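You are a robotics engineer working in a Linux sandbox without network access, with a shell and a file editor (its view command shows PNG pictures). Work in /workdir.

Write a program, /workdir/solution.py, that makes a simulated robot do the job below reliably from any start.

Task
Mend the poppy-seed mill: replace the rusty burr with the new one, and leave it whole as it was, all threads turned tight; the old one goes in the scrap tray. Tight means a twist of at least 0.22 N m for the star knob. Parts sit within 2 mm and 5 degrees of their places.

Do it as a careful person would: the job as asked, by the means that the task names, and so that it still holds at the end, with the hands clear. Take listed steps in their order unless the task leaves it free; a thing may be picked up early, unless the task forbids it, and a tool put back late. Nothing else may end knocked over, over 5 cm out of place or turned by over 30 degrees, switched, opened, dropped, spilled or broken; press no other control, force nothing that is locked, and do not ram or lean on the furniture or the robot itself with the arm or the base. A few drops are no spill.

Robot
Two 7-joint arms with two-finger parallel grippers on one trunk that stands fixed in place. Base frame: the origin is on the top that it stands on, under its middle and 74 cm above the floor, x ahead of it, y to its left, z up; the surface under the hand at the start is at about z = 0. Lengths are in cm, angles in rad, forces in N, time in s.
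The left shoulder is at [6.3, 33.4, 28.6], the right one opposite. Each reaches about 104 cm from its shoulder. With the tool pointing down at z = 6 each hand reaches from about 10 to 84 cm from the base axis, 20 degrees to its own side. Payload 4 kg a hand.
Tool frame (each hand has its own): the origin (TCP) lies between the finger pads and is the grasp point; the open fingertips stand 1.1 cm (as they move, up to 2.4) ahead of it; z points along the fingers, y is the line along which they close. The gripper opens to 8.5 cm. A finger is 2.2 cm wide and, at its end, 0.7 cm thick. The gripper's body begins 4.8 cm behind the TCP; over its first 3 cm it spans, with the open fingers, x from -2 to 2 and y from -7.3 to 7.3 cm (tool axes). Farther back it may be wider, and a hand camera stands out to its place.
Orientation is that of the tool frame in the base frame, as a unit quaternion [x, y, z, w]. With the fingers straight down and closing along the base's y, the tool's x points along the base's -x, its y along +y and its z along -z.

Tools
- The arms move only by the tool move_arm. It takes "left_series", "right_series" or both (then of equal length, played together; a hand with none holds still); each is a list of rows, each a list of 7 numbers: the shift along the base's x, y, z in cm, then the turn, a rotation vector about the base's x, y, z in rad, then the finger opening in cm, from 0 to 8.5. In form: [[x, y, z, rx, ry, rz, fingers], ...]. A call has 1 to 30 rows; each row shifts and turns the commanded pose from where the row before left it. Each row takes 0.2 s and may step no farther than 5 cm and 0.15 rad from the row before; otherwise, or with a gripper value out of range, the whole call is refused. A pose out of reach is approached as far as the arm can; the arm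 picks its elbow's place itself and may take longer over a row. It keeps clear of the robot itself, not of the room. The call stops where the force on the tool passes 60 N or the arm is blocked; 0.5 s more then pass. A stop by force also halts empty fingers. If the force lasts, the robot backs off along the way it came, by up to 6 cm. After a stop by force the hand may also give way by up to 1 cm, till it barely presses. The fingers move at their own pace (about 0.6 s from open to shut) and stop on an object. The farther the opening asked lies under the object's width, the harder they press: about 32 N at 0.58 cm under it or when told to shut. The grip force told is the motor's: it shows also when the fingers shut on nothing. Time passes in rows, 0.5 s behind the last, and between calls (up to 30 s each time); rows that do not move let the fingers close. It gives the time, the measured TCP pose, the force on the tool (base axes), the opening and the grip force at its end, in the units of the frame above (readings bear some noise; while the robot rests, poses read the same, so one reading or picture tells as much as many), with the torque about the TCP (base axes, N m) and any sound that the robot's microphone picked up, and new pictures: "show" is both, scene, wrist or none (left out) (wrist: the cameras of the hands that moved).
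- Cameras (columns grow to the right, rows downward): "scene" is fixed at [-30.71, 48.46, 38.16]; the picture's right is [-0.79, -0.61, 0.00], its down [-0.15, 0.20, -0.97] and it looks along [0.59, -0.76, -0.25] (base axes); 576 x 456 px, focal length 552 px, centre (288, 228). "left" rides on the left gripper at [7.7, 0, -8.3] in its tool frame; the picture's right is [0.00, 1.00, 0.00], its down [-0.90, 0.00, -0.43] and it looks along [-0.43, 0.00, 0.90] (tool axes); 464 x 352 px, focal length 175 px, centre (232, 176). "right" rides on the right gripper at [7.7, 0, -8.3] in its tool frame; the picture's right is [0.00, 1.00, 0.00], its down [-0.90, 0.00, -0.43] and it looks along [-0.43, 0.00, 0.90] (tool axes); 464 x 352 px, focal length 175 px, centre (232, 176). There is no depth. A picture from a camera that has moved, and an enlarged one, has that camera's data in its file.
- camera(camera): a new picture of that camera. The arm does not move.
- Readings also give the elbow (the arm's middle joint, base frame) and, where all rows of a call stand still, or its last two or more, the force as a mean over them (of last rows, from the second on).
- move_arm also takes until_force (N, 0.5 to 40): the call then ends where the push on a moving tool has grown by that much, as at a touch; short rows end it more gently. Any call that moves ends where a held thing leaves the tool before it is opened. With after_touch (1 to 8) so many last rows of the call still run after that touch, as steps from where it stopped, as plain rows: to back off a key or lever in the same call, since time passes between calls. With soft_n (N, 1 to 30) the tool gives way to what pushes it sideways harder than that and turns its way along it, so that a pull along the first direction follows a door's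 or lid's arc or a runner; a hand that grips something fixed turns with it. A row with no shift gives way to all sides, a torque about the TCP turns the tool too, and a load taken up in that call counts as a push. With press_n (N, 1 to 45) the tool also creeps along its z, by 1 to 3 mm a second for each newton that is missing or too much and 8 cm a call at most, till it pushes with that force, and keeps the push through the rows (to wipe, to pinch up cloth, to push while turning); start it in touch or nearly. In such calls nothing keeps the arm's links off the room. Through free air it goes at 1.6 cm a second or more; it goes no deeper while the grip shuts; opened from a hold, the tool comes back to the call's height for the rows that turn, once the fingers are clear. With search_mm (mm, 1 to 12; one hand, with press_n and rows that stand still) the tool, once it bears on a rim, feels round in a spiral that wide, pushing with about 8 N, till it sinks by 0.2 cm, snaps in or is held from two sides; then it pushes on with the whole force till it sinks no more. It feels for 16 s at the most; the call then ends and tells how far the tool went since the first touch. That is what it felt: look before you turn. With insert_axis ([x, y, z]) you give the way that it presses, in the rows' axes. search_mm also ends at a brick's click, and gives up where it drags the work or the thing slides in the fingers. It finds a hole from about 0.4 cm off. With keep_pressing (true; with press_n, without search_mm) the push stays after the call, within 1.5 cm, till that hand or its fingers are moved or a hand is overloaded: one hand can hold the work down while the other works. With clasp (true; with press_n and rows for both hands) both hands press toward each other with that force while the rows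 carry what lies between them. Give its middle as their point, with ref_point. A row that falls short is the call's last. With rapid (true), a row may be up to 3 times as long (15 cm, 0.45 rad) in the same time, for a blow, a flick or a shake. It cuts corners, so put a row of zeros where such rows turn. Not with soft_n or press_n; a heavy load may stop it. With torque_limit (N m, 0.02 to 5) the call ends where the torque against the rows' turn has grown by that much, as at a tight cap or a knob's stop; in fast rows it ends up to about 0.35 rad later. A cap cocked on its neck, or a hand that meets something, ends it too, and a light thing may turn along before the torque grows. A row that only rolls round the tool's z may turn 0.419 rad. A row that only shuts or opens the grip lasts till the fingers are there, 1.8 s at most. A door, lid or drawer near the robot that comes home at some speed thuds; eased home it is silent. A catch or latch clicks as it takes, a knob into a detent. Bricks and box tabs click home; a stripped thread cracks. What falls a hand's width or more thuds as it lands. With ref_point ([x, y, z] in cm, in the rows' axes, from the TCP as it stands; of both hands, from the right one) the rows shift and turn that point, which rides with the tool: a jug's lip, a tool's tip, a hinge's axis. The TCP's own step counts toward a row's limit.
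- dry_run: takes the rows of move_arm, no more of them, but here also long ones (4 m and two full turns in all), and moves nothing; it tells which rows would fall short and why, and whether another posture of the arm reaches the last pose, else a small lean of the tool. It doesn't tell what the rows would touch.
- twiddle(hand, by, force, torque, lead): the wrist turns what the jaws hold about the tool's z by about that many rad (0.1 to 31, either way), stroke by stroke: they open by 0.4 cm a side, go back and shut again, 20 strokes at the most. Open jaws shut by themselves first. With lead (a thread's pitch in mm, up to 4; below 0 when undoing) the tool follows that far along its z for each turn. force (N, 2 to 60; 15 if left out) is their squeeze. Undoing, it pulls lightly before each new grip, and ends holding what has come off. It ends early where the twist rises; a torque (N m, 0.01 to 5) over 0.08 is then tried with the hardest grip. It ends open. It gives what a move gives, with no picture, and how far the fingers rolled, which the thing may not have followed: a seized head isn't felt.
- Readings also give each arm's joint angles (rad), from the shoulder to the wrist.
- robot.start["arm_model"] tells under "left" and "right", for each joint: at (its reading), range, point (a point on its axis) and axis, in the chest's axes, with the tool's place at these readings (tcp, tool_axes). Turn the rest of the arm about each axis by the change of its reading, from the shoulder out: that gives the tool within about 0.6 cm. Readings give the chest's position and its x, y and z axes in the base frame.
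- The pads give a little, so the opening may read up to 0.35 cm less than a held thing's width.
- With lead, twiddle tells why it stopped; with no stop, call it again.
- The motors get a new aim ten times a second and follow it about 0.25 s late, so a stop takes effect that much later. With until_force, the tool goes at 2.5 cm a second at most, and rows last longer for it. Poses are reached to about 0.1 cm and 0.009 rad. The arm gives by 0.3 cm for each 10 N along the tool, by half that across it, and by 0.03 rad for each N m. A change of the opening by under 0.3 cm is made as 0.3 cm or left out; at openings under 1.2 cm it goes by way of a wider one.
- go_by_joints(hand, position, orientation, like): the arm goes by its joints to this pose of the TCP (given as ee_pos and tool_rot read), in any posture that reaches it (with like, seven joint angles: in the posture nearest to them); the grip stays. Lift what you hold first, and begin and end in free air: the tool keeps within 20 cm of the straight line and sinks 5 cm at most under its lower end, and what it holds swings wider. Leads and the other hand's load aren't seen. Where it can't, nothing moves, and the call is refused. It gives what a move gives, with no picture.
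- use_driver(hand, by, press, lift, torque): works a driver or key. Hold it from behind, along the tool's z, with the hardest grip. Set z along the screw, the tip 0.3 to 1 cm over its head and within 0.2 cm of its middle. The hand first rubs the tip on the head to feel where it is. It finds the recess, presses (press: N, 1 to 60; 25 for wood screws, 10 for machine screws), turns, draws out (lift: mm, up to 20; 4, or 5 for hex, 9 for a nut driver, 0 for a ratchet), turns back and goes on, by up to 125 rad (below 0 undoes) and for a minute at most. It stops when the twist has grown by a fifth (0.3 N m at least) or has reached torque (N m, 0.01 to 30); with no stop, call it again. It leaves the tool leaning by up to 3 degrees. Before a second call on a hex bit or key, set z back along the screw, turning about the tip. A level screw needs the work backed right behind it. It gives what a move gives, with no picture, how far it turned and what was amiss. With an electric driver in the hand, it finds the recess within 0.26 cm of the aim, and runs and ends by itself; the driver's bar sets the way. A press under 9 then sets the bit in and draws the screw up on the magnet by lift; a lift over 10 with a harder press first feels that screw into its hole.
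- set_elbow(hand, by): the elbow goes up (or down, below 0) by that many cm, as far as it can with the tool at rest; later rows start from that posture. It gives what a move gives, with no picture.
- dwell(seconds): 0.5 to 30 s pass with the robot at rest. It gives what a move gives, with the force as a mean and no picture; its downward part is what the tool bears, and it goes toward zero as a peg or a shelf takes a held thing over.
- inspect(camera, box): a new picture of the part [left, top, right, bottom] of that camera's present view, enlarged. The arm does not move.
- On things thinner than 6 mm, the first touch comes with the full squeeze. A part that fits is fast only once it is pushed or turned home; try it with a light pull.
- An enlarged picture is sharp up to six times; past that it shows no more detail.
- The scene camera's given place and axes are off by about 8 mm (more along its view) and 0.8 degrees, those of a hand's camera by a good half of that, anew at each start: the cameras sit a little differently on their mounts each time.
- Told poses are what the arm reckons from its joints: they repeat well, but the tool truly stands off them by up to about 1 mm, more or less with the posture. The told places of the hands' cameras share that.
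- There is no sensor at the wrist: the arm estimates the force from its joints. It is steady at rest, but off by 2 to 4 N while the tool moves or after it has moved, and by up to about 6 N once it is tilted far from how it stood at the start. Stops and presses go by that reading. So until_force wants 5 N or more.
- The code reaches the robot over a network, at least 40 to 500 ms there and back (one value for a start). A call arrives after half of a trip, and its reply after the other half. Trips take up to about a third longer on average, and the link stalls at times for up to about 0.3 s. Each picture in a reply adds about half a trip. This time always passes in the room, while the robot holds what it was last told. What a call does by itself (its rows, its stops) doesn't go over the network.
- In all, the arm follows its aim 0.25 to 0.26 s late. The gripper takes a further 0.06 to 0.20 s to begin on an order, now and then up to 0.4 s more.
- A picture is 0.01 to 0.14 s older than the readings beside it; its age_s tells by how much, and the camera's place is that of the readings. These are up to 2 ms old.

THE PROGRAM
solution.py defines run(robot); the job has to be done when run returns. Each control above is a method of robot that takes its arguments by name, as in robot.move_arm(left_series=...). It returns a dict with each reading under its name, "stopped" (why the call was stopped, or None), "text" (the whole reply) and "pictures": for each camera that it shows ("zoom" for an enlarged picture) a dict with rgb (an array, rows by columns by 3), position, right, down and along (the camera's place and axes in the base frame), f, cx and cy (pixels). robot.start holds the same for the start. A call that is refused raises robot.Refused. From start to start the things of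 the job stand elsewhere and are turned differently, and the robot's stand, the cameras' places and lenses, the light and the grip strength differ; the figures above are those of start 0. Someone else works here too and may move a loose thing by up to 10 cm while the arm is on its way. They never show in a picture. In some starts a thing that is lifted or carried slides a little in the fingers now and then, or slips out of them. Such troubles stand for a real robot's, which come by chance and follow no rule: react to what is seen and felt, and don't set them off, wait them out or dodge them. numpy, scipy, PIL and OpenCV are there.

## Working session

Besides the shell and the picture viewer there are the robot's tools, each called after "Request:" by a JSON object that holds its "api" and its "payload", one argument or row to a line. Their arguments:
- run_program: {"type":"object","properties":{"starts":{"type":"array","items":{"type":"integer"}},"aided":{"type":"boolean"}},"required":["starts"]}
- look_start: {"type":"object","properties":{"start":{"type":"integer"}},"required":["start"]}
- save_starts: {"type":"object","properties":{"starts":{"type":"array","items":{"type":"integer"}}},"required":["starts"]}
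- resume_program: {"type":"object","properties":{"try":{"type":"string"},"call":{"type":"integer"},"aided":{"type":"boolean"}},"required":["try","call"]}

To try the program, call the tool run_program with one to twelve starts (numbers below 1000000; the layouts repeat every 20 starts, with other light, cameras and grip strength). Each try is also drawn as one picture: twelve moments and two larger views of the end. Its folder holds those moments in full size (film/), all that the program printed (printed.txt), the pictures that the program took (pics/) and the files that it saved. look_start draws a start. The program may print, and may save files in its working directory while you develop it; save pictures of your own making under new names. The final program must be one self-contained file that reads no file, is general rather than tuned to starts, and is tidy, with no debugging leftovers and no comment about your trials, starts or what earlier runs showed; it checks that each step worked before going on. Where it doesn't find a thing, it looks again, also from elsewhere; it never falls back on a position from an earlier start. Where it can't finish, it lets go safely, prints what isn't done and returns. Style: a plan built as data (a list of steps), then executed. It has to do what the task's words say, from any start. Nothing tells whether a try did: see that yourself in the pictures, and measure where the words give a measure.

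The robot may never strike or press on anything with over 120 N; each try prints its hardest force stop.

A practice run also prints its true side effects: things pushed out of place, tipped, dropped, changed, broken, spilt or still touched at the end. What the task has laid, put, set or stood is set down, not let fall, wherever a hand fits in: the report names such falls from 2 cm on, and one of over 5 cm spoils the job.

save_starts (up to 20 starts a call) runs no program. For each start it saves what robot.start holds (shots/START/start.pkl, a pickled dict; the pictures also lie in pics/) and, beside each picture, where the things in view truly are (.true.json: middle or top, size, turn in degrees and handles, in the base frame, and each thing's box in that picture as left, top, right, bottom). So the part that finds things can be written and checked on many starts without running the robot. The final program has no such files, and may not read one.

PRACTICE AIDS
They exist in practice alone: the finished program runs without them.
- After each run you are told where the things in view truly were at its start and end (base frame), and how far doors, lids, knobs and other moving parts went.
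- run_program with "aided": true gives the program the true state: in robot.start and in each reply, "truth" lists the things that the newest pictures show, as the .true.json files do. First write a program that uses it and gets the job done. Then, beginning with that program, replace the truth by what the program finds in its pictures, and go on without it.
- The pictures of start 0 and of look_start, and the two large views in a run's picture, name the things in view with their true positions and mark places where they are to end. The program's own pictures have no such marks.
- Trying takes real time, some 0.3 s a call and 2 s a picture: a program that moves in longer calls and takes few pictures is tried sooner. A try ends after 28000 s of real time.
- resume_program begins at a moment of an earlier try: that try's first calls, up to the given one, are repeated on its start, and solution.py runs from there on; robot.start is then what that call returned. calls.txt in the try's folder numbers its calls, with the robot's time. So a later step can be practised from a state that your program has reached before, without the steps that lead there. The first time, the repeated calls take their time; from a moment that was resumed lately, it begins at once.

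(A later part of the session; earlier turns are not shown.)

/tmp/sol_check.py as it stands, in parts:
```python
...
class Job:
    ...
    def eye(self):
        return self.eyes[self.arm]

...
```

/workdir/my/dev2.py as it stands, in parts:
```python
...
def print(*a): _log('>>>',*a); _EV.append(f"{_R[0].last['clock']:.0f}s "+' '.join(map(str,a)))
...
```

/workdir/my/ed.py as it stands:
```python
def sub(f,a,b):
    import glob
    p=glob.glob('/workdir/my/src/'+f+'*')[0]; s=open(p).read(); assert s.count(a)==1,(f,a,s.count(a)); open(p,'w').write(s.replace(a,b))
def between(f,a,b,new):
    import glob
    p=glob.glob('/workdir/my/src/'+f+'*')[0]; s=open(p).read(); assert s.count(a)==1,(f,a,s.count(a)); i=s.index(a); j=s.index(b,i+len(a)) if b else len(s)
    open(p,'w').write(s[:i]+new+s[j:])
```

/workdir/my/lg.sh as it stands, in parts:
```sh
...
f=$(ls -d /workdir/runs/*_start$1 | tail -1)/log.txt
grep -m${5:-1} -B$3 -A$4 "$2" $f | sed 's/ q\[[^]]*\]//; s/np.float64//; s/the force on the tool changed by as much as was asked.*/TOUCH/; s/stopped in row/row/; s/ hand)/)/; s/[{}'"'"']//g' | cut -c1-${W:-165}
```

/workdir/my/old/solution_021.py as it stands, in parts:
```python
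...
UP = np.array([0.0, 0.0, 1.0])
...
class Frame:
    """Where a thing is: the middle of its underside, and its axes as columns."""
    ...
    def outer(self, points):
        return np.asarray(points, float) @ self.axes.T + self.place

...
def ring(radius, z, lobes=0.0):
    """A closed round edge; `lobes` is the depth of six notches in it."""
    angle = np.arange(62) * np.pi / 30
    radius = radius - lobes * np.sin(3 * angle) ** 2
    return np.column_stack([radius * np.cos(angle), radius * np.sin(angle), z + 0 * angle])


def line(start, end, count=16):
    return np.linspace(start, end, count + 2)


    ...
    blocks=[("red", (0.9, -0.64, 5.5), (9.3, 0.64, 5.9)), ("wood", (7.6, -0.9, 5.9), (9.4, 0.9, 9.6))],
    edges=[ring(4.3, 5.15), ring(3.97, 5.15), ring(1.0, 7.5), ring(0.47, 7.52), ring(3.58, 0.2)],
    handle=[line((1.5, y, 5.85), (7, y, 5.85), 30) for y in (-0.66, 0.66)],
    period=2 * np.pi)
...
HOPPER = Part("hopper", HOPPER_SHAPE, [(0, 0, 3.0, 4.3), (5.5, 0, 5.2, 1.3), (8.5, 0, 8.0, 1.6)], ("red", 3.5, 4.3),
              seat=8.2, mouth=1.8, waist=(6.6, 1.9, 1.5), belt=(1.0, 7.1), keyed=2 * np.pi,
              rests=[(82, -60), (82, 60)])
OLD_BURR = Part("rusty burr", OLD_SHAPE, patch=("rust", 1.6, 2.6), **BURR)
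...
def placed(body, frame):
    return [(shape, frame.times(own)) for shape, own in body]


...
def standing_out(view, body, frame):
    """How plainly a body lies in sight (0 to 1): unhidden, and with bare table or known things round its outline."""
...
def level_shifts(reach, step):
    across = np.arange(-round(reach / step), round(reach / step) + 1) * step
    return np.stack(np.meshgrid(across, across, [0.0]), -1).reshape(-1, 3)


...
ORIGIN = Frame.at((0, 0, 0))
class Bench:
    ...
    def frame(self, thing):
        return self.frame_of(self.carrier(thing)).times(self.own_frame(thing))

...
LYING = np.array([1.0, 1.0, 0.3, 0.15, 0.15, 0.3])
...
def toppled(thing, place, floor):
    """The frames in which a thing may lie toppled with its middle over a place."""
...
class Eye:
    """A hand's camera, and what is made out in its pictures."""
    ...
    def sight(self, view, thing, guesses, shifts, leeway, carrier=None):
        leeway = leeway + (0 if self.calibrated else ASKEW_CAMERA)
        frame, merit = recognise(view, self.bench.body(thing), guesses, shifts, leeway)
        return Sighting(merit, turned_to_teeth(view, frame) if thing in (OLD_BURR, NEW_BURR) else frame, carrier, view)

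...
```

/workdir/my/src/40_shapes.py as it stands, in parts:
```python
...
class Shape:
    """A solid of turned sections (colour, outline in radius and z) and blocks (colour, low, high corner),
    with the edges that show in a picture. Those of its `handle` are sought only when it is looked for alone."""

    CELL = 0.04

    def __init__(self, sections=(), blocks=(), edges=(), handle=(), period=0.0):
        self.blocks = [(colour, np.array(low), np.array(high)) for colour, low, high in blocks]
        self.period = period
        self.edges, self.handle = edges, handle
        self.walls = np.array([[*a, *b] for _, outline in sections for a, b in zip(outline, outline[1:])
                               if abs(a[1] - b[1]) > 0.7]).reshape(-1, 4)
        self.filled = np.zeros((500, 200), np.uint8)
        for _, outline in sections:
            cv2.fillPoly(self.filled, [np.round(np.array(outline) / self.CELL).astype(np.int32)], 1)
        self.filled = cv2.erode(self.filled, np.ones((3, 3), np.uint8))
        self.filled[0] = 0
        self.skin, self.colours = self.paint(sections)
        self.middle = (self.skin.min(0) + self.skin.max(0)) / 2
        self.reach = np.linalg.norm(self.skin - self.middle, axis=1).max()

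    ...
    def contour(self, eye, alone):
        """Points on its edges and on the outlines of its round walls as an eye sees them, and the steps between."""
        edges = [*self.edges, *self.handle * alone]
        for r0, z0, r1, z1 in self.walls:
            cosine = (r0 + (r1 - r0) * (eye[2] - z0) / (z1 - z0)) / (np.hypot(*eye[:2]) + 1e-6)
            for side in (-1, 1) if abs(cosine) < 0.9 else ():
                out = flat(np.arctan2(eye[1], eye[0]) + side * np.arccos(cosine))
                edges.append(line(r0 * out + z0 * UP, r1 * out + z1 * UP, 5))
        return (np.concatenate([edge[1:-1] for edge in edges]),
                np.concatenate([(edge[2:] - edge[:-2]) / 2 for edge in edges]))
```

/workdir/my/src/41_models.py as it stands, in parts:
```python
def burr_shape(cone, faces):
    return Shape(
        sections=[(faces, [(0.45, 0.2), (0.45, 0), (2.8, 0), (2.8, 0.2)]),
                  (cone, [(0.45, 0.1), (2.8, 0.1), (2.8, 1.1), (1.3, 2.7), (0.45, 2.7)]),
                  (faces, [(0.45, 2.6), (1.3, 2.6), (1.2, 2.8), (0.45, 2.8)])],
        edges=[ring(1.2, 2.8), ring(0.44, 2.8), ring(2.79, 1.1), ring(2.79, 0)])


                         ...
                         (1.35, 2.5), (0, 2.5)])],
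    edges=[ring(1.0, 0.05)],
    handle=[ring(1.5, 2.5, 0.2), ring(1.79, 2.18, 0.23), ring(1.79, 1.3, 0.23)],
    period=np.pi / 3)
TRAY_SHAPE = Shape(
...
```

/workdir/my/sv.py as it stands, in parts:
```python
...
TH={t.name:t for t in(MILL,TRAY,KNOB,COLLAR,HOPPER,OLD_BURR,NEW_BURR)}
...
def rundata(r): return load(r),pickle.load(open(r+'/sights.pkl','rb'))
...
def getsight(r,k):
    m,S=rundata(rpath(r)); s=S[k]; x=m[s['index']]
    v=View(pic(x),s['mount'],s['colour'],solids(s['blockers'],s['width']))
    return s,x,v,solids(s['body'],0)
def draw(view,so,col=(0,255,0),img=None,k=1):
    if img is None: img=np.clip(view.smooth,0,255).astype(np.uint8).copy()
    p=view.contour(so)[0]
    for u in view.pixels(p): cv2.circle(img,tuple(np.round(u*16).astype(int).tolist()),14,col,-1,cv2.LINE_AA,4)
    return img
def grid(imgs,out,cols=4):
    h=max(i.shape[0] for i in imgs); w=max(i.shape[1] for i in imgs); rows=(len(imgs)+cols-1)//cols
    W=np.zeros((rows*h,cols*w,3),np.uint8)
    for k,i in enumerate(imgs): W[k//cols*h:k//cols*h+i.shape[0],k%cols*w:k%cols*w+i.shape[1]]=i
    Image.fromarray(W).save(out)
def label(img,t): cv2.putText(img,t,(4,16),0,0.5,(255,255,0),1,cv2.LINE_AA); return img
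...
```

View /workdir/my/a.png

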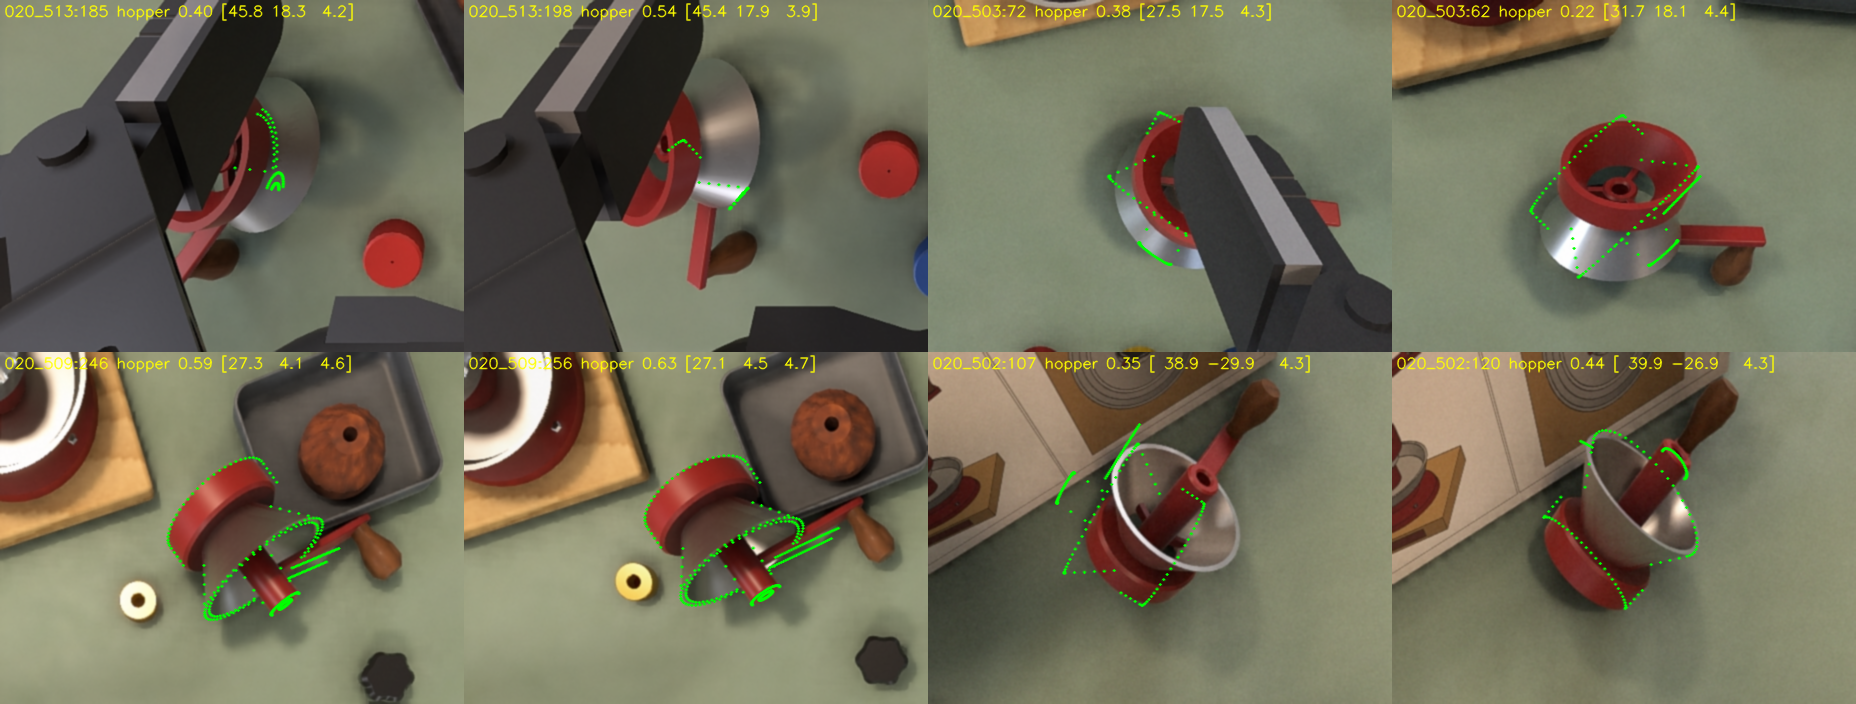

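```bash
cd /workdir; c() { grep -v "route\|NEAR" | sed 's/np.float64//; s/the force on the tool changed by as much as was asked.*/TOUCH/' | cut -c1-200; }; f=runs/020_start502/log.txt; grep -B3 -m2 "fell short" $f | c; echo; f=runs/020_start509/log.txt; grep -B12 -A6 -m1 "hopper doesn't lift off" $f | c | sed 's/ q\[[^]]*\]//'; cat my/src/20_room.py
```

```text
  #157 605.4 move l  -> [31.14, -30.51, 35.87] h-130 l20 F[-0.3, -0.3, 1.3] Tz-0.26 w8.51/0 q[1.1, 1.1, -1.4, 0.0, 1.0, 1.9, 1.1]  
>>> set the hopper aside: the left hand was stopped: it fell short
--
  #172 657.2 move l  -> [31.68, -29.99, 37.49] h-126 l20 F[0.1, 0.8, 0.6] Tz-0.15 w8.51/0 q[1.0, 1.0, -1.3, 0.1, 0.9, 1.9, 1.0]  
>>> set the hopper aside: the left hand was stopped: it fell short

    S273 p174 hopper loose g36 merit 0.28 at [26.83, 6.83, -0.0] tilt 0.0 TRUE [29.5, 9.0, 3.1] tilt 82 yaw 124.0 1.4s
    S274 p174 hopper loose g36 merit 0.30 at [26.99, 7.23, -0.0] tilt 0.0 TRUE [29.5, 9.0, 3.1] tilt 82 yaw 124.0 1.0s
    S275 p174 hopper loose g48 merit 0.58 at [28.67, 4.06, 4.48] tilt 80.4 TRUE [29.5, 9.0, 3.1] tilt 82 yaw 124.0 1.6s
    S276 p175 hopper loose g36 merit 0.00 at [6.98, -25.02, 0.0] tilt 0.0 TRUE [29.5, 9.0, 3.1] tilt 82 yaw 124.0 0.7s
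    S277 p175 hopper loose g36 merit 0.00 at [6.78, -25.22, 0.0] tilt 0.0 TRUE [29.5, 9.0, 3.1] tilt 82 yaw 124.0 0.7s
    S278 p175 hopper loose g48 merit 0.00 at [13.41, -24.46, 4.38] tilt 82.0 TRUE [29.5, 9.0, 3.1] tilt 82 yaw 124.0 0.9s
  #356 926.3 move l  -> [28.5, 5.47, 5.05] h35 l-28 F[-0.3, -0.1, 1.0] Tz0.16 w8.5/0  
  #357 927.1 move l  -> [28.49, 5.63, 5.21] h35 l-28 F[1.0, -0.3, 0.8] Tz0.04 w8.5/0  
  #358 928.8 move l  -> [28.58, 5.56, 5.33] h35 l-28 F[2.0, -1.2, 2.0] Tz0.15 w7.06/37  
  #359 930.9 move l {'until_force': 15} -> [28.55, 5.53, 9.08] h35 l-28 F[0.5, 2.4, 25.7] Tz0.22 w1.6/20 stopped in row 7 (left hand): TOUCH
>>> put the hopper back: the hopper doesn't lift off
  #360 931.7 move l {'until_force': 10} -> [28.39, 5.56, 9.21] h35 l-28 F[-0.2, 0.5, 1.3] Tz0.07 w0.0/31 stopped in row 1 (left hand): TOUCH
  #361 933.1 move l  -> [28.51, 5.63, 9.24] h35 l-28 F[-0.7, 1.6, 1.2] Tz0.23 w5.66/0  
  #362 935.8 dwel r {'seconds': 2.0} -> [32.01, -45.15, 40.04] h0 l0 F[-0.2, 0.0, -1.2] Tz0.16 w8.5/0  
  #363 937.2 move l  -> [28.53, 5.62, 12.66] h35 l-28 F[0.6, 0.0, -1.3] Tz-0.12 w5.66/0  


# ---------------------------------------------------------------- finding a way through the room

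ROOM_CORNER = np.array([-40, -75, 0])
ROOM_SHAPE = (125, 150, 60)  # cells of 1 cm
CELLS = np.stack(np.indices(ROOM_SHAPE[:2]), -1) + ROOM_CORNER[:2]


def cell_of(place):
    return tuple(np.round(place - ROOM_CORNER)[:2].astype(int))


def want(amount, enough):
    """How badly an amount falls short: 0 where it is enough, 1 where there is none."""
    return np.maximum(1 - amount / enough, 0) ** 2


class Room:
    """Clearances from a height map, from balls of the robot, and from the things of the job."""

    def __init__(self, heights, balls):
        levels = np.arange(ROOM_SHAPE[2])
        taken = levels < heights[..., None]
        for x, y, z, radius in balls:
            across = ((CELLS - (x, y)) ** 2).sum(-1)
            near = across < radius ** 2
            taken[near] |= across[near][:, None] + (levels - z) ** 2 < radius ** 2
        self.distance = ndimage.distance_transform_edt(~taken).astype(np.float32) - 0.5

    def gaps(self, balls, posts):
        """The gap round each ball; posts are upright cylinders (x, y, radius, top)."""
        index = np.moveaxis(balls[..., :3] - ROOM_CORNER, -1, 0)
        gaps = ndimage.map_coordinates(self.distance, index, order=1, mode="nearest")
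        low = balls[..., 2] < max((top for *_, top in posts), default=0) + 10
        x, y, z, _ = balls[low].T
        for post_x, post_y, radius, top in posts:
            out = np.maximum(np.hypot(x - post_x, y - post_y) - radius, 0)
            gaps[low] = np.minimum(gaps[low], np.hypot(out, np.maximum(z - top, 0)))
        return gaps - balls[..., 3]


@dataclass
class Stop:
    """A place that a hand is to visit, with the choices that it has there."""

    poses: np.ndarray        # choice, step, pose; the first step is in free air
    tips: list               # balls of the fingers and of what they carry, in the tool frame
    posts: list              # to keep clear of on the way there
    work_posts: list = ()    # to keep clear of in the later steps
    extra_cost: np.ndarray = 0.0


@dataclass
class Route:
    cost: float
    joints: np.ndarray       # at its end
    pose: np.ndarray
    fresh_start: tuple = ()  # the joints and pose that the arm goes to first, if any
    way: np.ndarray = None   # the poses that lead to the first stop


class Planner:
    """Rehearses the arm's motion through a list of stops and keeps the choices that go best."""

    BEAM = 8
    CRUISE_HEIGHTS = (0.0, 16.0, 27.0, 36.0)

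    def __init__(self, chain, room):
        self.chain, self.room = chain, room

    def best(self, routes, stops):
        """The cheapest way for any of the routes to go on through the stops, or None."""
        for stop in stops:
            routes = self.extend(routes, stop)
            if not routes:
                return None
        return routes[0]

    def extend(self, routes, stop):
        extra_cost = np.broadcast_to(stop.extra_cost, len(stop.poses))
        options, ways, cost = [], [], []
        for route in routes:
            for choice, poses in enumerate(stop.poses):
                short = wrap(poses[0, 3] - route.pose[3])
                lowest = max(route.pose[2], poses[0, 2])
                for turn in (short, short - np.copysign(2 * np.pi, short)):
                    steps = poses + [0, 0, 0, route.pose[3] + turn - poses[0, 3], 0]
                    for height in {max(lowest, height) for height in self.CRUISE_HEIGHTS}:
                        options.append((route, choice))
                        ways.append([route.pose, at_height(route.pose, height), at_height(steps[0], height), *steps])
                        cost.append(route.cost + extra_cost[choice] + 0.08 * abs(turn) + 0.04 * (height - lowest))
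        ways, cost, joints = np.array(ways), np.array(cost), np.array([route.joints for route, _ in options])
        for leg in range(ways.shape[1] - 1):
            alive = np.isfinite(cost)
            if not alive.any():
                return []
            joints[alive], strain = self.rehearse(joints[alive], ways[alive, leg], ways[alive, leg + 1], stop, leg > 2)
            cost[alive] += strain
        kept = {}
        for k in np.argsort(cost)[:np.isfinite(cost).sum()]:
            route, choice = options[k]
            way = ways[k, 1:4] if route.way is None else route.way
            kept.setdefault((choice, round(joints[k, 6])),
                            replace(route, cost=cost[k], joints=joints[k], pose=ways[k, -1], way=way))
        return list(kept.values())[:self.BEAM]

    def rehearse(self, joints, start, end, stop, at_work):
        """The postures after a straight leg, and its strain: infinite where it can't be done."""
        span = np.abs(end - start)
        count = int(np.ceil(max(np.linalg.norm(span[:, :3], axis=1).max() / 3.0, span[:, 3:].max() / 0.2)))
        joints, strain = joints.copy(), np.zeros(len(joints))
        first_margin, first_gap = self.slack(joints, stop, at_work)
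        for share in np.linspace(0, 1, count + 1)[1:]:
            going = np.isfinite(strain) & span.any(1)
            if not going.any():
                break
            after, dexterity = self.chain.step(joints[going], (start + share * (end - start))[going])
            margin, gap = self.slack(after, stop, at_work)
            here = want(margin.min(1), 0.3) + want(gap, 5.0) + 3 * want(gap, 2.0) + want(dexterity, 0.04)
            barred = ((margin < np.minimum(0.04, first_margin[going] - 0.03)).any(1)
                      | (gap < np.minimum(0.5, first_gap[going] - 0.3))
                      | (dexterity < 0.006) | (np.abs(after - joints[going]).max(1) > 0.6))
            joints[going], strain[going] = after, np.where(barred, np.inf, np.maximum(strain[going], here))
        return joints, strain

    def slack(self, joints, stop, at_work):
        """How far each joint is from its limit, and the least gap; the tips may come closer than the rest."""
        balls = self.chain.balls(joints, stop.tips)
        gaps = self.room.gaps(balls, stop.work_posts if at_work else stop.posts)
        body = slice(-len(stop.tips))
        gaps[:, body] = np.minimum(gaps[:, body], balls[:, body, 2] - balls[:, body, 3])
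        gaps[:, body.stop:] += 1.0 if at_work else 0.0
        return np.minimum(joints - self.chain.low, self.chain.high - joints), gaps.min(1)
```

```bash
cd /workdir; cat my/tops.py | head -30; python3 my/tops.py my/b.png runs/020_start518; tail -32 runs/020_start518/log.txt | cut -c1-130 | sed 's/ q\[[^]]*\]//' | uniq -c -w 18 | head -30; sed -n 1,60p my/src/10_kin.py
```

```text
import sys,numpy as np,cv2
ims=[]
for f in sys.argv[2:]:
    t=np.load(f+'/tops.npy'); im=cv2.applyColorMap((t*9).astype(np.uint8),cv2.COLORMAP_JET)
    im=cv2.resize(im[::-1,::-1],None,fx=5,fy=5,interpolation=cv2.INTER_NEAREST)
    for x in range(-40,85,10):
        r=int((124-(x+40))*5+2); cv2.line(im,(0,r),(750,r),(90,90,90),1); cv2.putText(im,str(x),(2,r-2),0,0.4,(255,255,255))
    for y in range(-70,75,10):
        c=int((149-(y+75))*5+2); cv2.line(im,(c,0),(c,625),(90,90,90),1); cv2.putText(im,str(y),(c+2,12),0,0.4,(255,255,255))
    ims.append(im)
cv2.imwrite(sys.argv[1],np.hstack(ims))
      1   #397 991.0 move l  -> [56.42, 8.17, 27.58] h-90 l20 F[1.6, -0.9, 0.6] Tz0.07 w8.51/0  {'s
      2     route l 1 (np.float64(0.0), [41.3, 17.0, 27.6, -1.6, 0.4], 'cruise', 28, False) 0.1s
      1   #399 993.3 move l  -> [41.29, 16.83, 27.61] h-90 l20 F[1.6, -0.1, -0.1] Tz-0.01 w8.51/0 
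      2     route l 1 (np.float64(0.01), [41.3, -0.3, 27.6, -1.6, 0.4], 'cruise', 28, False) 0.1s
      1   #401 995.8 move l  -> [41.33, -0.6, 27.63] h-90 l20 F[1.5, -0.4, -0.6] Tz0.05 w8.51/0  {'
      1 >>> put the brass collar back: neither hand finds a way
      5     route l 2 None 0.1s
      5     route r 2 None 0.1s
      2     route l 1 (np.float64(0.01), [56.3, 8.3, 27.6, -1.6, 0.4], 'cruise', 28, False) 0.1s
      1   #403 999.8 move l  -> [56.4, 8.15, 27.57] h-90 l20 F[0.1, -0.9, 0.2] Tz0.09 w8.51/0  {'st
      2     route l 1 (np.float64(0.0), [41.3, 17.0, 27.6, -1.6, 0.4], 'cruise', 28, False) 0.1s
      1   #405 1002.1 move l  -> [41.32, 16.82, 27.6] h-90 l20 F[1.3, -1.1, 0.7] Tz0.11 w8.51/0  {
      2     route l 1 (np.float64(0.01), [41.3, -0.3, 27.6, -1.6, 0.4], 'cruise', 28, False) 0.1s
      1   #407 1004.5 move l  -> [41.36, -0.62, 27.58] h-90 l20 F[1.7, -1.2, 0.5] Tz0.22 w8.51/0  {
      1 >>> put the brass collar back: neither hand finds a way
      1 ===== draw the hands clear
      1     route l 1 (np.float64(0.08), [32.0, 45.0, 40.0, -0.5, 0.0], 'cruise', 40, False) 0.0s
      1   #409 1009.5 move l  -> [32.04, 44.74, 39.98] h-30 l0 F[0.0, -1.3, -0.2] Tz0.15 w8.51/0  {
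      1 >>> Not done: put the brass collar back; start the star knob on its thread; turn the star knob tight; check that the rusty burr li

# ---------------------------------------------------------------- geometry of the robot
# A pose is [x, y, z, heading, lean]: the hand camera stands on the heading's side of the
# tool, and the fingers point down, leaning toward the heading.

UP = np.array([0.0, 0.0, 1.0])
LINK_RADIUS = 5.0
HAND_BALLS = np.array([  # tool x, y, z, radius
    [0, 0, -7, 3.2], [0, 5.2, -6, 2.2], [0, -5.2, -6, 2.2], [0, 0, -11, 4.3], [0, 0, -16, 4.8],
    [8.6, 0, -10, 3.0], [-4.6, 0, -12, 2.6], [5.2, 2.5, -18, 3.0], [5.2, -2.5, -18, 3.0]])
MAST_RODS = [((0, 0, 0), (0, 0, 6), 5.0), ((5.5, 0, 10), (-8, 0, 10), 3.3), ((1, 0, 10), (-14, 0, 75), 2.5)]


def tool_axes(poses):
    """Rotation matrices (tool to base) of poses."""
    heading, lean = poses[..., 3], poses[..., 4, None]
    ahead = np.stack([np.cos(heading), np.sin(heading), 0 * heading], -1)
    x = ahead * np.cos(lean) + UP * np.sin(lean)
    z = ahead * np.sin(lean) - UP * np.cos(lean)
    return np.stack([x, np.cross(z, x), z], -1)


def pose_of(place, axes):
    x, y, z = axes.T
    return np.array([*place, np.arctan2(y[0], -y[1]), np.arctan2(x[2], -z[2])])


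def pose_at(place, heading, lean=0.0, point=(0, 0, 0)):
    """The pose(s) that bring a point of the tool frame to a place."""
    pose = np.stack(np.broadcast_arrays(*np.asarray(place, float).T, heading, lean), -1).astype(float)
    pose[..., :3] -= tool_axes(pose) @ np.asarray(point, float)
    return pose


def raised(pose, by):
    return pose + by * np.array([0, 0, 1.0, 0, 0])


def at_height(pose, z):
    pose = np.array(pose)
    pose[..., 2] = z
    return pose


def wrap(angle, period=2 * np.pi):
    return (angle + period / 2) % period - period / 2


def unit(vector):
    return vector / np.linalg.norm(vector, axis=-1, keepdims=True)


def flat(heading):
    return np.array([np.cos(heading), np.sin(heading), 0.0])


def tip_ahead(width):
    """How far the fingertips stand ahead of the TCP at an opening."""
    return np.interp(width, (0, 3.4, 5.6, 8.5), (2.4, 2.2, 1.9, 1.1))
```

View /workdir/my/b.png

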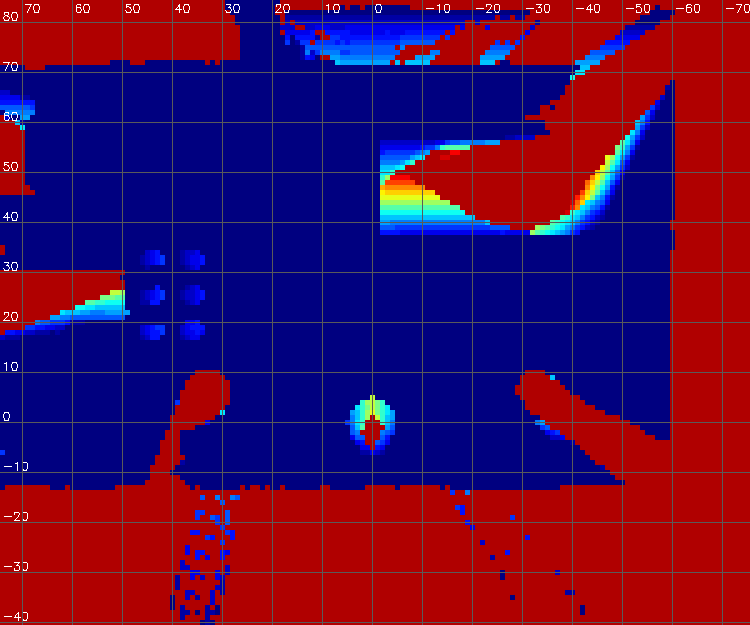

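```bash
cd /workdir
cat > my/t_top.py <<'E'
"""offline test of toppled sightings: t_top.py thing runs..."""
import sys; sys.path.insert(0,'/workdir/my')
from sv import *
import sv
want_=sys.argv[1]; ims=[]; rng=np.random.default_rng(0); res=[]; neg=[]
class B:
    def body(s,t): return [(t.shape,ORIGIN)]
    def whereabouts(s,t): return None
for r in sys.argv[2:]:
    m,S=rundata(r); seen=set()
    for k,s in enumerate(S):
        t=s['truth']
        if want_ not in s['thing'] or s['carrier']!='loose' or s['index'] in seen or not t or t.get('tilt',0)<15: continue
        seen.add(s['index']); s,x,v,body=getsight(r,k); th=TH[s['thing']]; c=np.array(t['centre'],float)
        guess=np.mean([Frame(*g).outer(th.shape.middle*UP) for g in s['guesses']],0)
        positive=np.hypot(*(guess-c)[:2])<(5 if th is HOPPER else 2.5)
        if not positive and (len(neg)>=25 or rng.random()<0.6): continue
        if positive and len(res)>=int(os.environ.get('N',24)): continue
        e=Eye.__new__(Eye); e.bench=B(); e.calibrated=True
        reach=0.8+0.4*th.patch[2]; floor=0.0
        g=e.sight(v,th,toppled(th,guess*(1,1,0),floor),level_shifts(reach,reach/12),LYING)
        so=standing_out(v,body,g.frame)
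        if positive:
            err=g.frame.outer(th.shape.middle)-c
            res.append(g.merit); print(r[-3:],k,f"merit {g.merit:.2f} so {so:.2f} tilt {np.degrees(g.frame.tilt):.0f}/{t['tilt']} err {np.round(err,1)}")
            ims.append(cv2.resize(label(draw(v,placed(body,g.frame)),f"{r[-3:]}:{k} {g.merit:.2f} t{np.degrees(g.frame.tilt):.0f}/{t['tilt']}"),None,fx=.66,fy=.66,interpolation=cv2.INTER_AREA))
        else: neg.append(g.merit*so)
print('neg',np.round(sorted(neg)[::-1][:10],2))
grid(ims,'/workdir/my/a.png',6)
E
python3 - <<'E'
import sys; sys.path.insert(0,'my')
from ed import *
sub('41',"rests=[(82, -60), (82, 60)])","rests=[(43, 0), (82, -65), (82, 65), (144, -105), (144, 105)])")
sub('41',"ring(0.47, 7.52), ring(3.58, 0.2)],","ring(0.47, 7.52), ring(3.58, 0.2)],")
sub('41',"handle=[line((1.5, y, 5.85), (7, y, 5.85), 30) for y in (-0.66, 0.66)],","handle=[line((1.5, y, 5.85), (7, y, 5.85), 30) for y in (-0.66, 0.66)],")
E
OMP_NUM_THREADS=1 python3 my/t_top.py hopper runs/020_start{502,503,509,513} N=18 2>&1 | head -0; N=18 OMP_NUM_THREADS=1 python3 my/t_top.py hopper runs/020_start{502,503,513,509}
```

```text
502 105 merit 0.84 so 1.00 tilt 44/43 err [-0.3 -0.   0. ]
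502 118 merit 0.76 so 0.96 tilt 43/43 err [-0.1  0.1  0. ]
502 131 merit 0.86 so 1.00 tilt 44/43 err [-0.4 -0.   0.1]
502 144 merit 0.79 so 0.88 tilt 44/43 err [-0.1  0.1  0.1]
502 157 merit 0.85 so 1.00 tilt 44/43 err [-0.4 -0.1  0.1]
502 170 merit 0.76 so 0.98 tilt 43/43 err [-0.1  0.   0.1]
502 183 merit 0.84 so 1.00 tilt 44/43 err [-0.3 -0.   0.1]
502 196 merit 0.78 so 0.93 tilt 43/43 err [-0.1  0.1  0. ]
502 209 merit 0.85 so 1.00 tilt 44/43 err [-0.2  0.   0. ]
502 222 merit 0.77 so 0.86 tilt 43/43 err [-0.1  0.1  0. ]
503 60 merit 0.87 so 1.00 tilt 143/144 err [ 0.1 -0.3  0.1]
503 70 merit 0.42 so 0.84 tilt 142/144 err [3.2 1.1 0.8]
503 83 merit 0.83 so 1.00 tilt 143/144 err [ 0.1 -0.1  0.2]
503 103 merit 0.65 so 1.00 tilt 145/144 err [4.9 0.8 0.2]
503 116 merit 0.83 so 1.00 tilt 143/144 err [-0.  -0.2  0.1]
503 139 merit 0.82 so 1.00 tilt 144/144 err [-0.  -0.4 -0.1]
503 152 merit 0.85 so 1.00 tilt 143/144 err [4.7 1.  0.4]
503 159 merit 0.67 so 1.00 tilt 144/144 err [5.  0.7 0.2]
neg [0.28 0.28 0.27 0.21 0.17 0.15 0.14 0.14 0.14 0.11]
```

View /workdir/my/a.png

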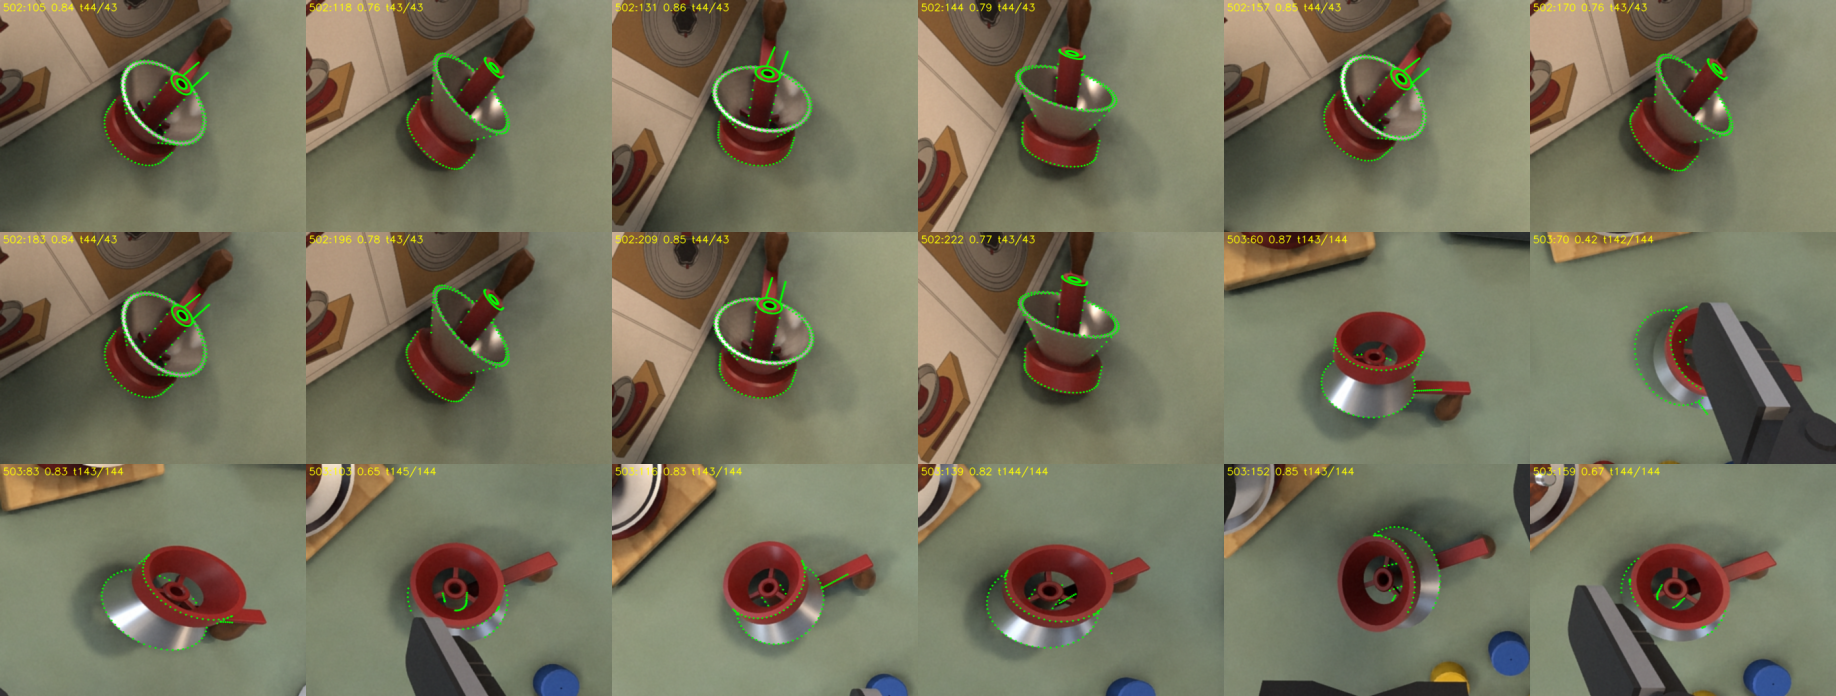

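```bash
cd /workdir; python3 - <<'E'
import sys; sys.path.insert(0,'my')
from ed import *
sub('40','''    with the edges that show in a picture. Those of its `handle` are sought only when it is looked for alone."""''',
'''    with the edges that show in a picture. Those of its `handle` are sought only when it is looked for alone,
    those of its `underside` only from below."""''')
sub('40',"edges=(), handle=(), period=0.0):","edges=(), handle=(), underside=(), period=0.0):")
sub('40',"self.edges, self.handle = edges, handle","self.edges, self.handle, self.underside = edges, handle, underside")
sub('40',"edges = [*self.edges, *self.handle * alone]","edges = [*self.edges, *self.handle * alone, *self.underside * bool(eye[2] < 0)]")
sub('41','''        sections=[(faces, [(0.45, 0.2), (0.45, 0), (2.8, 0), (2.8, 0.2)]),
                  (cone, [(0.45, 0.1), (2.8, 0.1), (2.8, 1.1), (1.3, 2.7), (0.45, 2.7)]),
''','''        sections=[(faces, [(0.45, 0.7), (0.45, 0.5), (0.94, 0.5), (0.94, 0), (1.0, 0.7)]),
                  (cone, [(1.0, 0.6), (0.94, 0), (2.8, 0), (2.8, 1.1), (1.3, 2.7), (0.45, 2.7), (0.45, 0.6)]),
''')
sub('41',"ring(2.79, 1.1), ring(2.79, 0)])","ring(2.79, 1.1), ring(2.79, 0)],\n        underside=[ring(0.94, 0), ring(0.44, 0.5)])")
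sub('41',"""(7, y, 5.85), 30) for y in (-0.66, 0.66)],
""","""(7, y, 5.85), 30) for y in (-0.66, 0.66)],
    underside=[ring(3.55, 0), ring(3.1, 0), ring(0.45, 1.8),
               *(line((4, y, 5.5), (9.2, y, 5.5), 30) for y in (-0.66, 0.66))],
""")
sub('41',"    edges=[ring(1.0, 0.05)],\n","    edges=[ring(1.0, 0.05)],\n    underside=[ring(0.4, 0)],\n")
E
sed -i 's/if want_ not in s\[.thing.\] or/if rng.random()<float(os.environ.get("SKIP",0)) or want_ not in s["thing"] or/' my/t_top.py
SKIP=0.6 N=24 OMP_NUM_THREADS=1 python3 my/t_top.py hopper runs/020_start{503,513,509} > /tmp/h.txt; cp my/a.png my/b.png;  SKIP=0.5 N=24 OMP_NUM_THREADS=1 python3 my/t_top.py "new burr" runs/020_start{504,519,513}; cat /tmp/h.txt
```

```text
504 49 merit 0.62 so 1.00 tilt 178/180 err [ 0. -0. -0.]
504 61 merit 0.68 so 1.00 tilt 178/180 err [ 0.  0. -0.]
504 63 merit 0.68 so 1.00 tilt 179/180 err [ 0. -0. -0.]
504 75 merit 0.86 so 1.00 tilt 179/180 err [ 0.   0.  -0.3]
504 77 merit 0.69 so 1.00 tilt 135/134 err [-0.  -0.  -0.2]
504 78 merit 0.28 so 1.00 tilt 90/134 err [-0.6 -0.1  0.9]
504 80 merit 0.28 so 1.00 tilt 89/134 err [-0.6 -0.1  0.9]
504 97 merit 0.68 so 1.00 tilt 132/134 err [-0.1 -0.   0. ]
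504 111 merit 0.73 so 1.00 tilt 131/134 err [-0.  0.  0.]
504 123 merit 0.37 so 1.00 tilt 88/134 err [-1.1 -0.2  0.9]
504 140 merit 0.68 so 1.00 tilt 132/134 err [-0.  -0.1 -0.1]
504 153 merit 0.70 so 1.00 tilt 131/134 err [-0. -0. -0.]
504 166 merit 0.39 so 1.00 tilt 89/134 err [-1.1 -0.2  1. ]
504 185 merit 0.72 so 1.00 tilt 132/134 err [-0. -0. -0.]
504 198 merit 0.72 so 1.00 tilt 131/134 err [-0.  0.  0.]
504 212 merit 0.37 so 1.00 tilt 89/134 err [-1.1 -0.1  0.9]
519 145 merit 0.60 so 1.00 tilt 178/180 err [ 0. -0. -0.]
519 157 merit 0.69 so 1.00 tilt 179/180 err [ 0.  -0.1 -0. ]
519 169 merit 0.72 so 1.00 tilt 179/180 err [ 0.  -0.1 -0.2]
519 174 merit 0.63 so 1.00 tilt 178/180 err [ 0.1  0.  -0. ]
519 186 merit 0.75 so 1.00 tilt 179/180 err [ 0.1  0.  -0.2]
519 187 merit 0.81 so 1.00 tilt 179/180 err [ 0.  -0.1 -0. ]
519 191 merit 0.73 so 1.00 tilt 132/134 err [ 0.   0.1 -0.1]
519 204 merit 0.71 so 1.00 tilt 132/134 err [ 0.   0.  -0.1]
neg [0.47 0.45 0.45 0.45 0.42 0.4  0.39 0.37 0.36 0.36]
503 70 merit 0.49 so 0.73 tilt 144/144 err [1.7 1.  0.4]
503 83 merit 0.72 so 1.00 tilt 144/144 err [-0.  -0.3 -0. ]
503 103 merit 0.82 so 1.00 tilt 144/144 err [4.9 0.8 0.4]
503 118 merit 0.77 so 1.00 tilt 145/144 err [0.1 0.3 0.5]
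503 139 merit 0.78 so 1.00 tilt 144/144 err [0.2 0.1 0.6]
503 152 merit 0.82 so 1.00 tilt 144/144 err [4.8 0.8 0.4]
503 160 merit 0.84 so 1.00 tilt 144/144 err [4.8 0.8 0.4]
503 195 merit 0.81 so 1.00 tilt 144/144 err [-0.  -0.3  0.4]
503 207 merit 0.76 so 1.00 tilt 145/144 err [0.1 0.4 0.5]
503 244 merit 0.78 so 1.00 tilt 143/144 err [-0.7 -1.5  0.3]
513 197 merit 0.40 so 0.26 tilt 41/144 err [1.4 3.7 0.9]
513 214 merit 0.81 so 1.00 tilt 144/144 err [ 0.  -0.1  0.3]
513 234 merit 0.81 so 1.00 tilt 144/144 err [-3.9 -2.9  0.5]
513 259 merit 0.33 so 1.00 tilt 142/144 err [0.7 0.3 0.2]
513 267 merit 0.72 so 1.00 tilt 144/144 err [-0.1  0.1  0.1]
513 285 merit 0.73 so 1.00 tilt 144/144 err [-0.1  0.1  0.2]
513 296 merit 0.67 so 1.00 tilt 144/144 err [-0.3  0.1  0.3]
513 308 merit 0.70 so 1.00 tilt 144/144 err [-0.1 -0.   0.3]
513 317 merit 0.81 so 1.00 tilt 144/144 err [-3.8 -3.1  0.4]
513 328 merit 0.76 so 0.76 tilt 144/144 err [ 0. -0.  0.]
513 377 merit 0.70 so 1.00 tilt 144/144 err [ 0.3 -0.4 -0.1]
513 387 merit 0.80 so 1.00 tilt 144/144 err [-3.7 -3.3  0.2]
513 399 merit 0.72 so 0.77 tilt 144/144 err [ 0.2 -0.1 -0.1]
513 407 merit 0.76 so 1.00 tilt 144/144 err [ 0.3 -0.3  0.1]
neg [0.25 0.22 0.21 0.17 0.16 0.16 0.14 0.14 0.13 0.13]
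```

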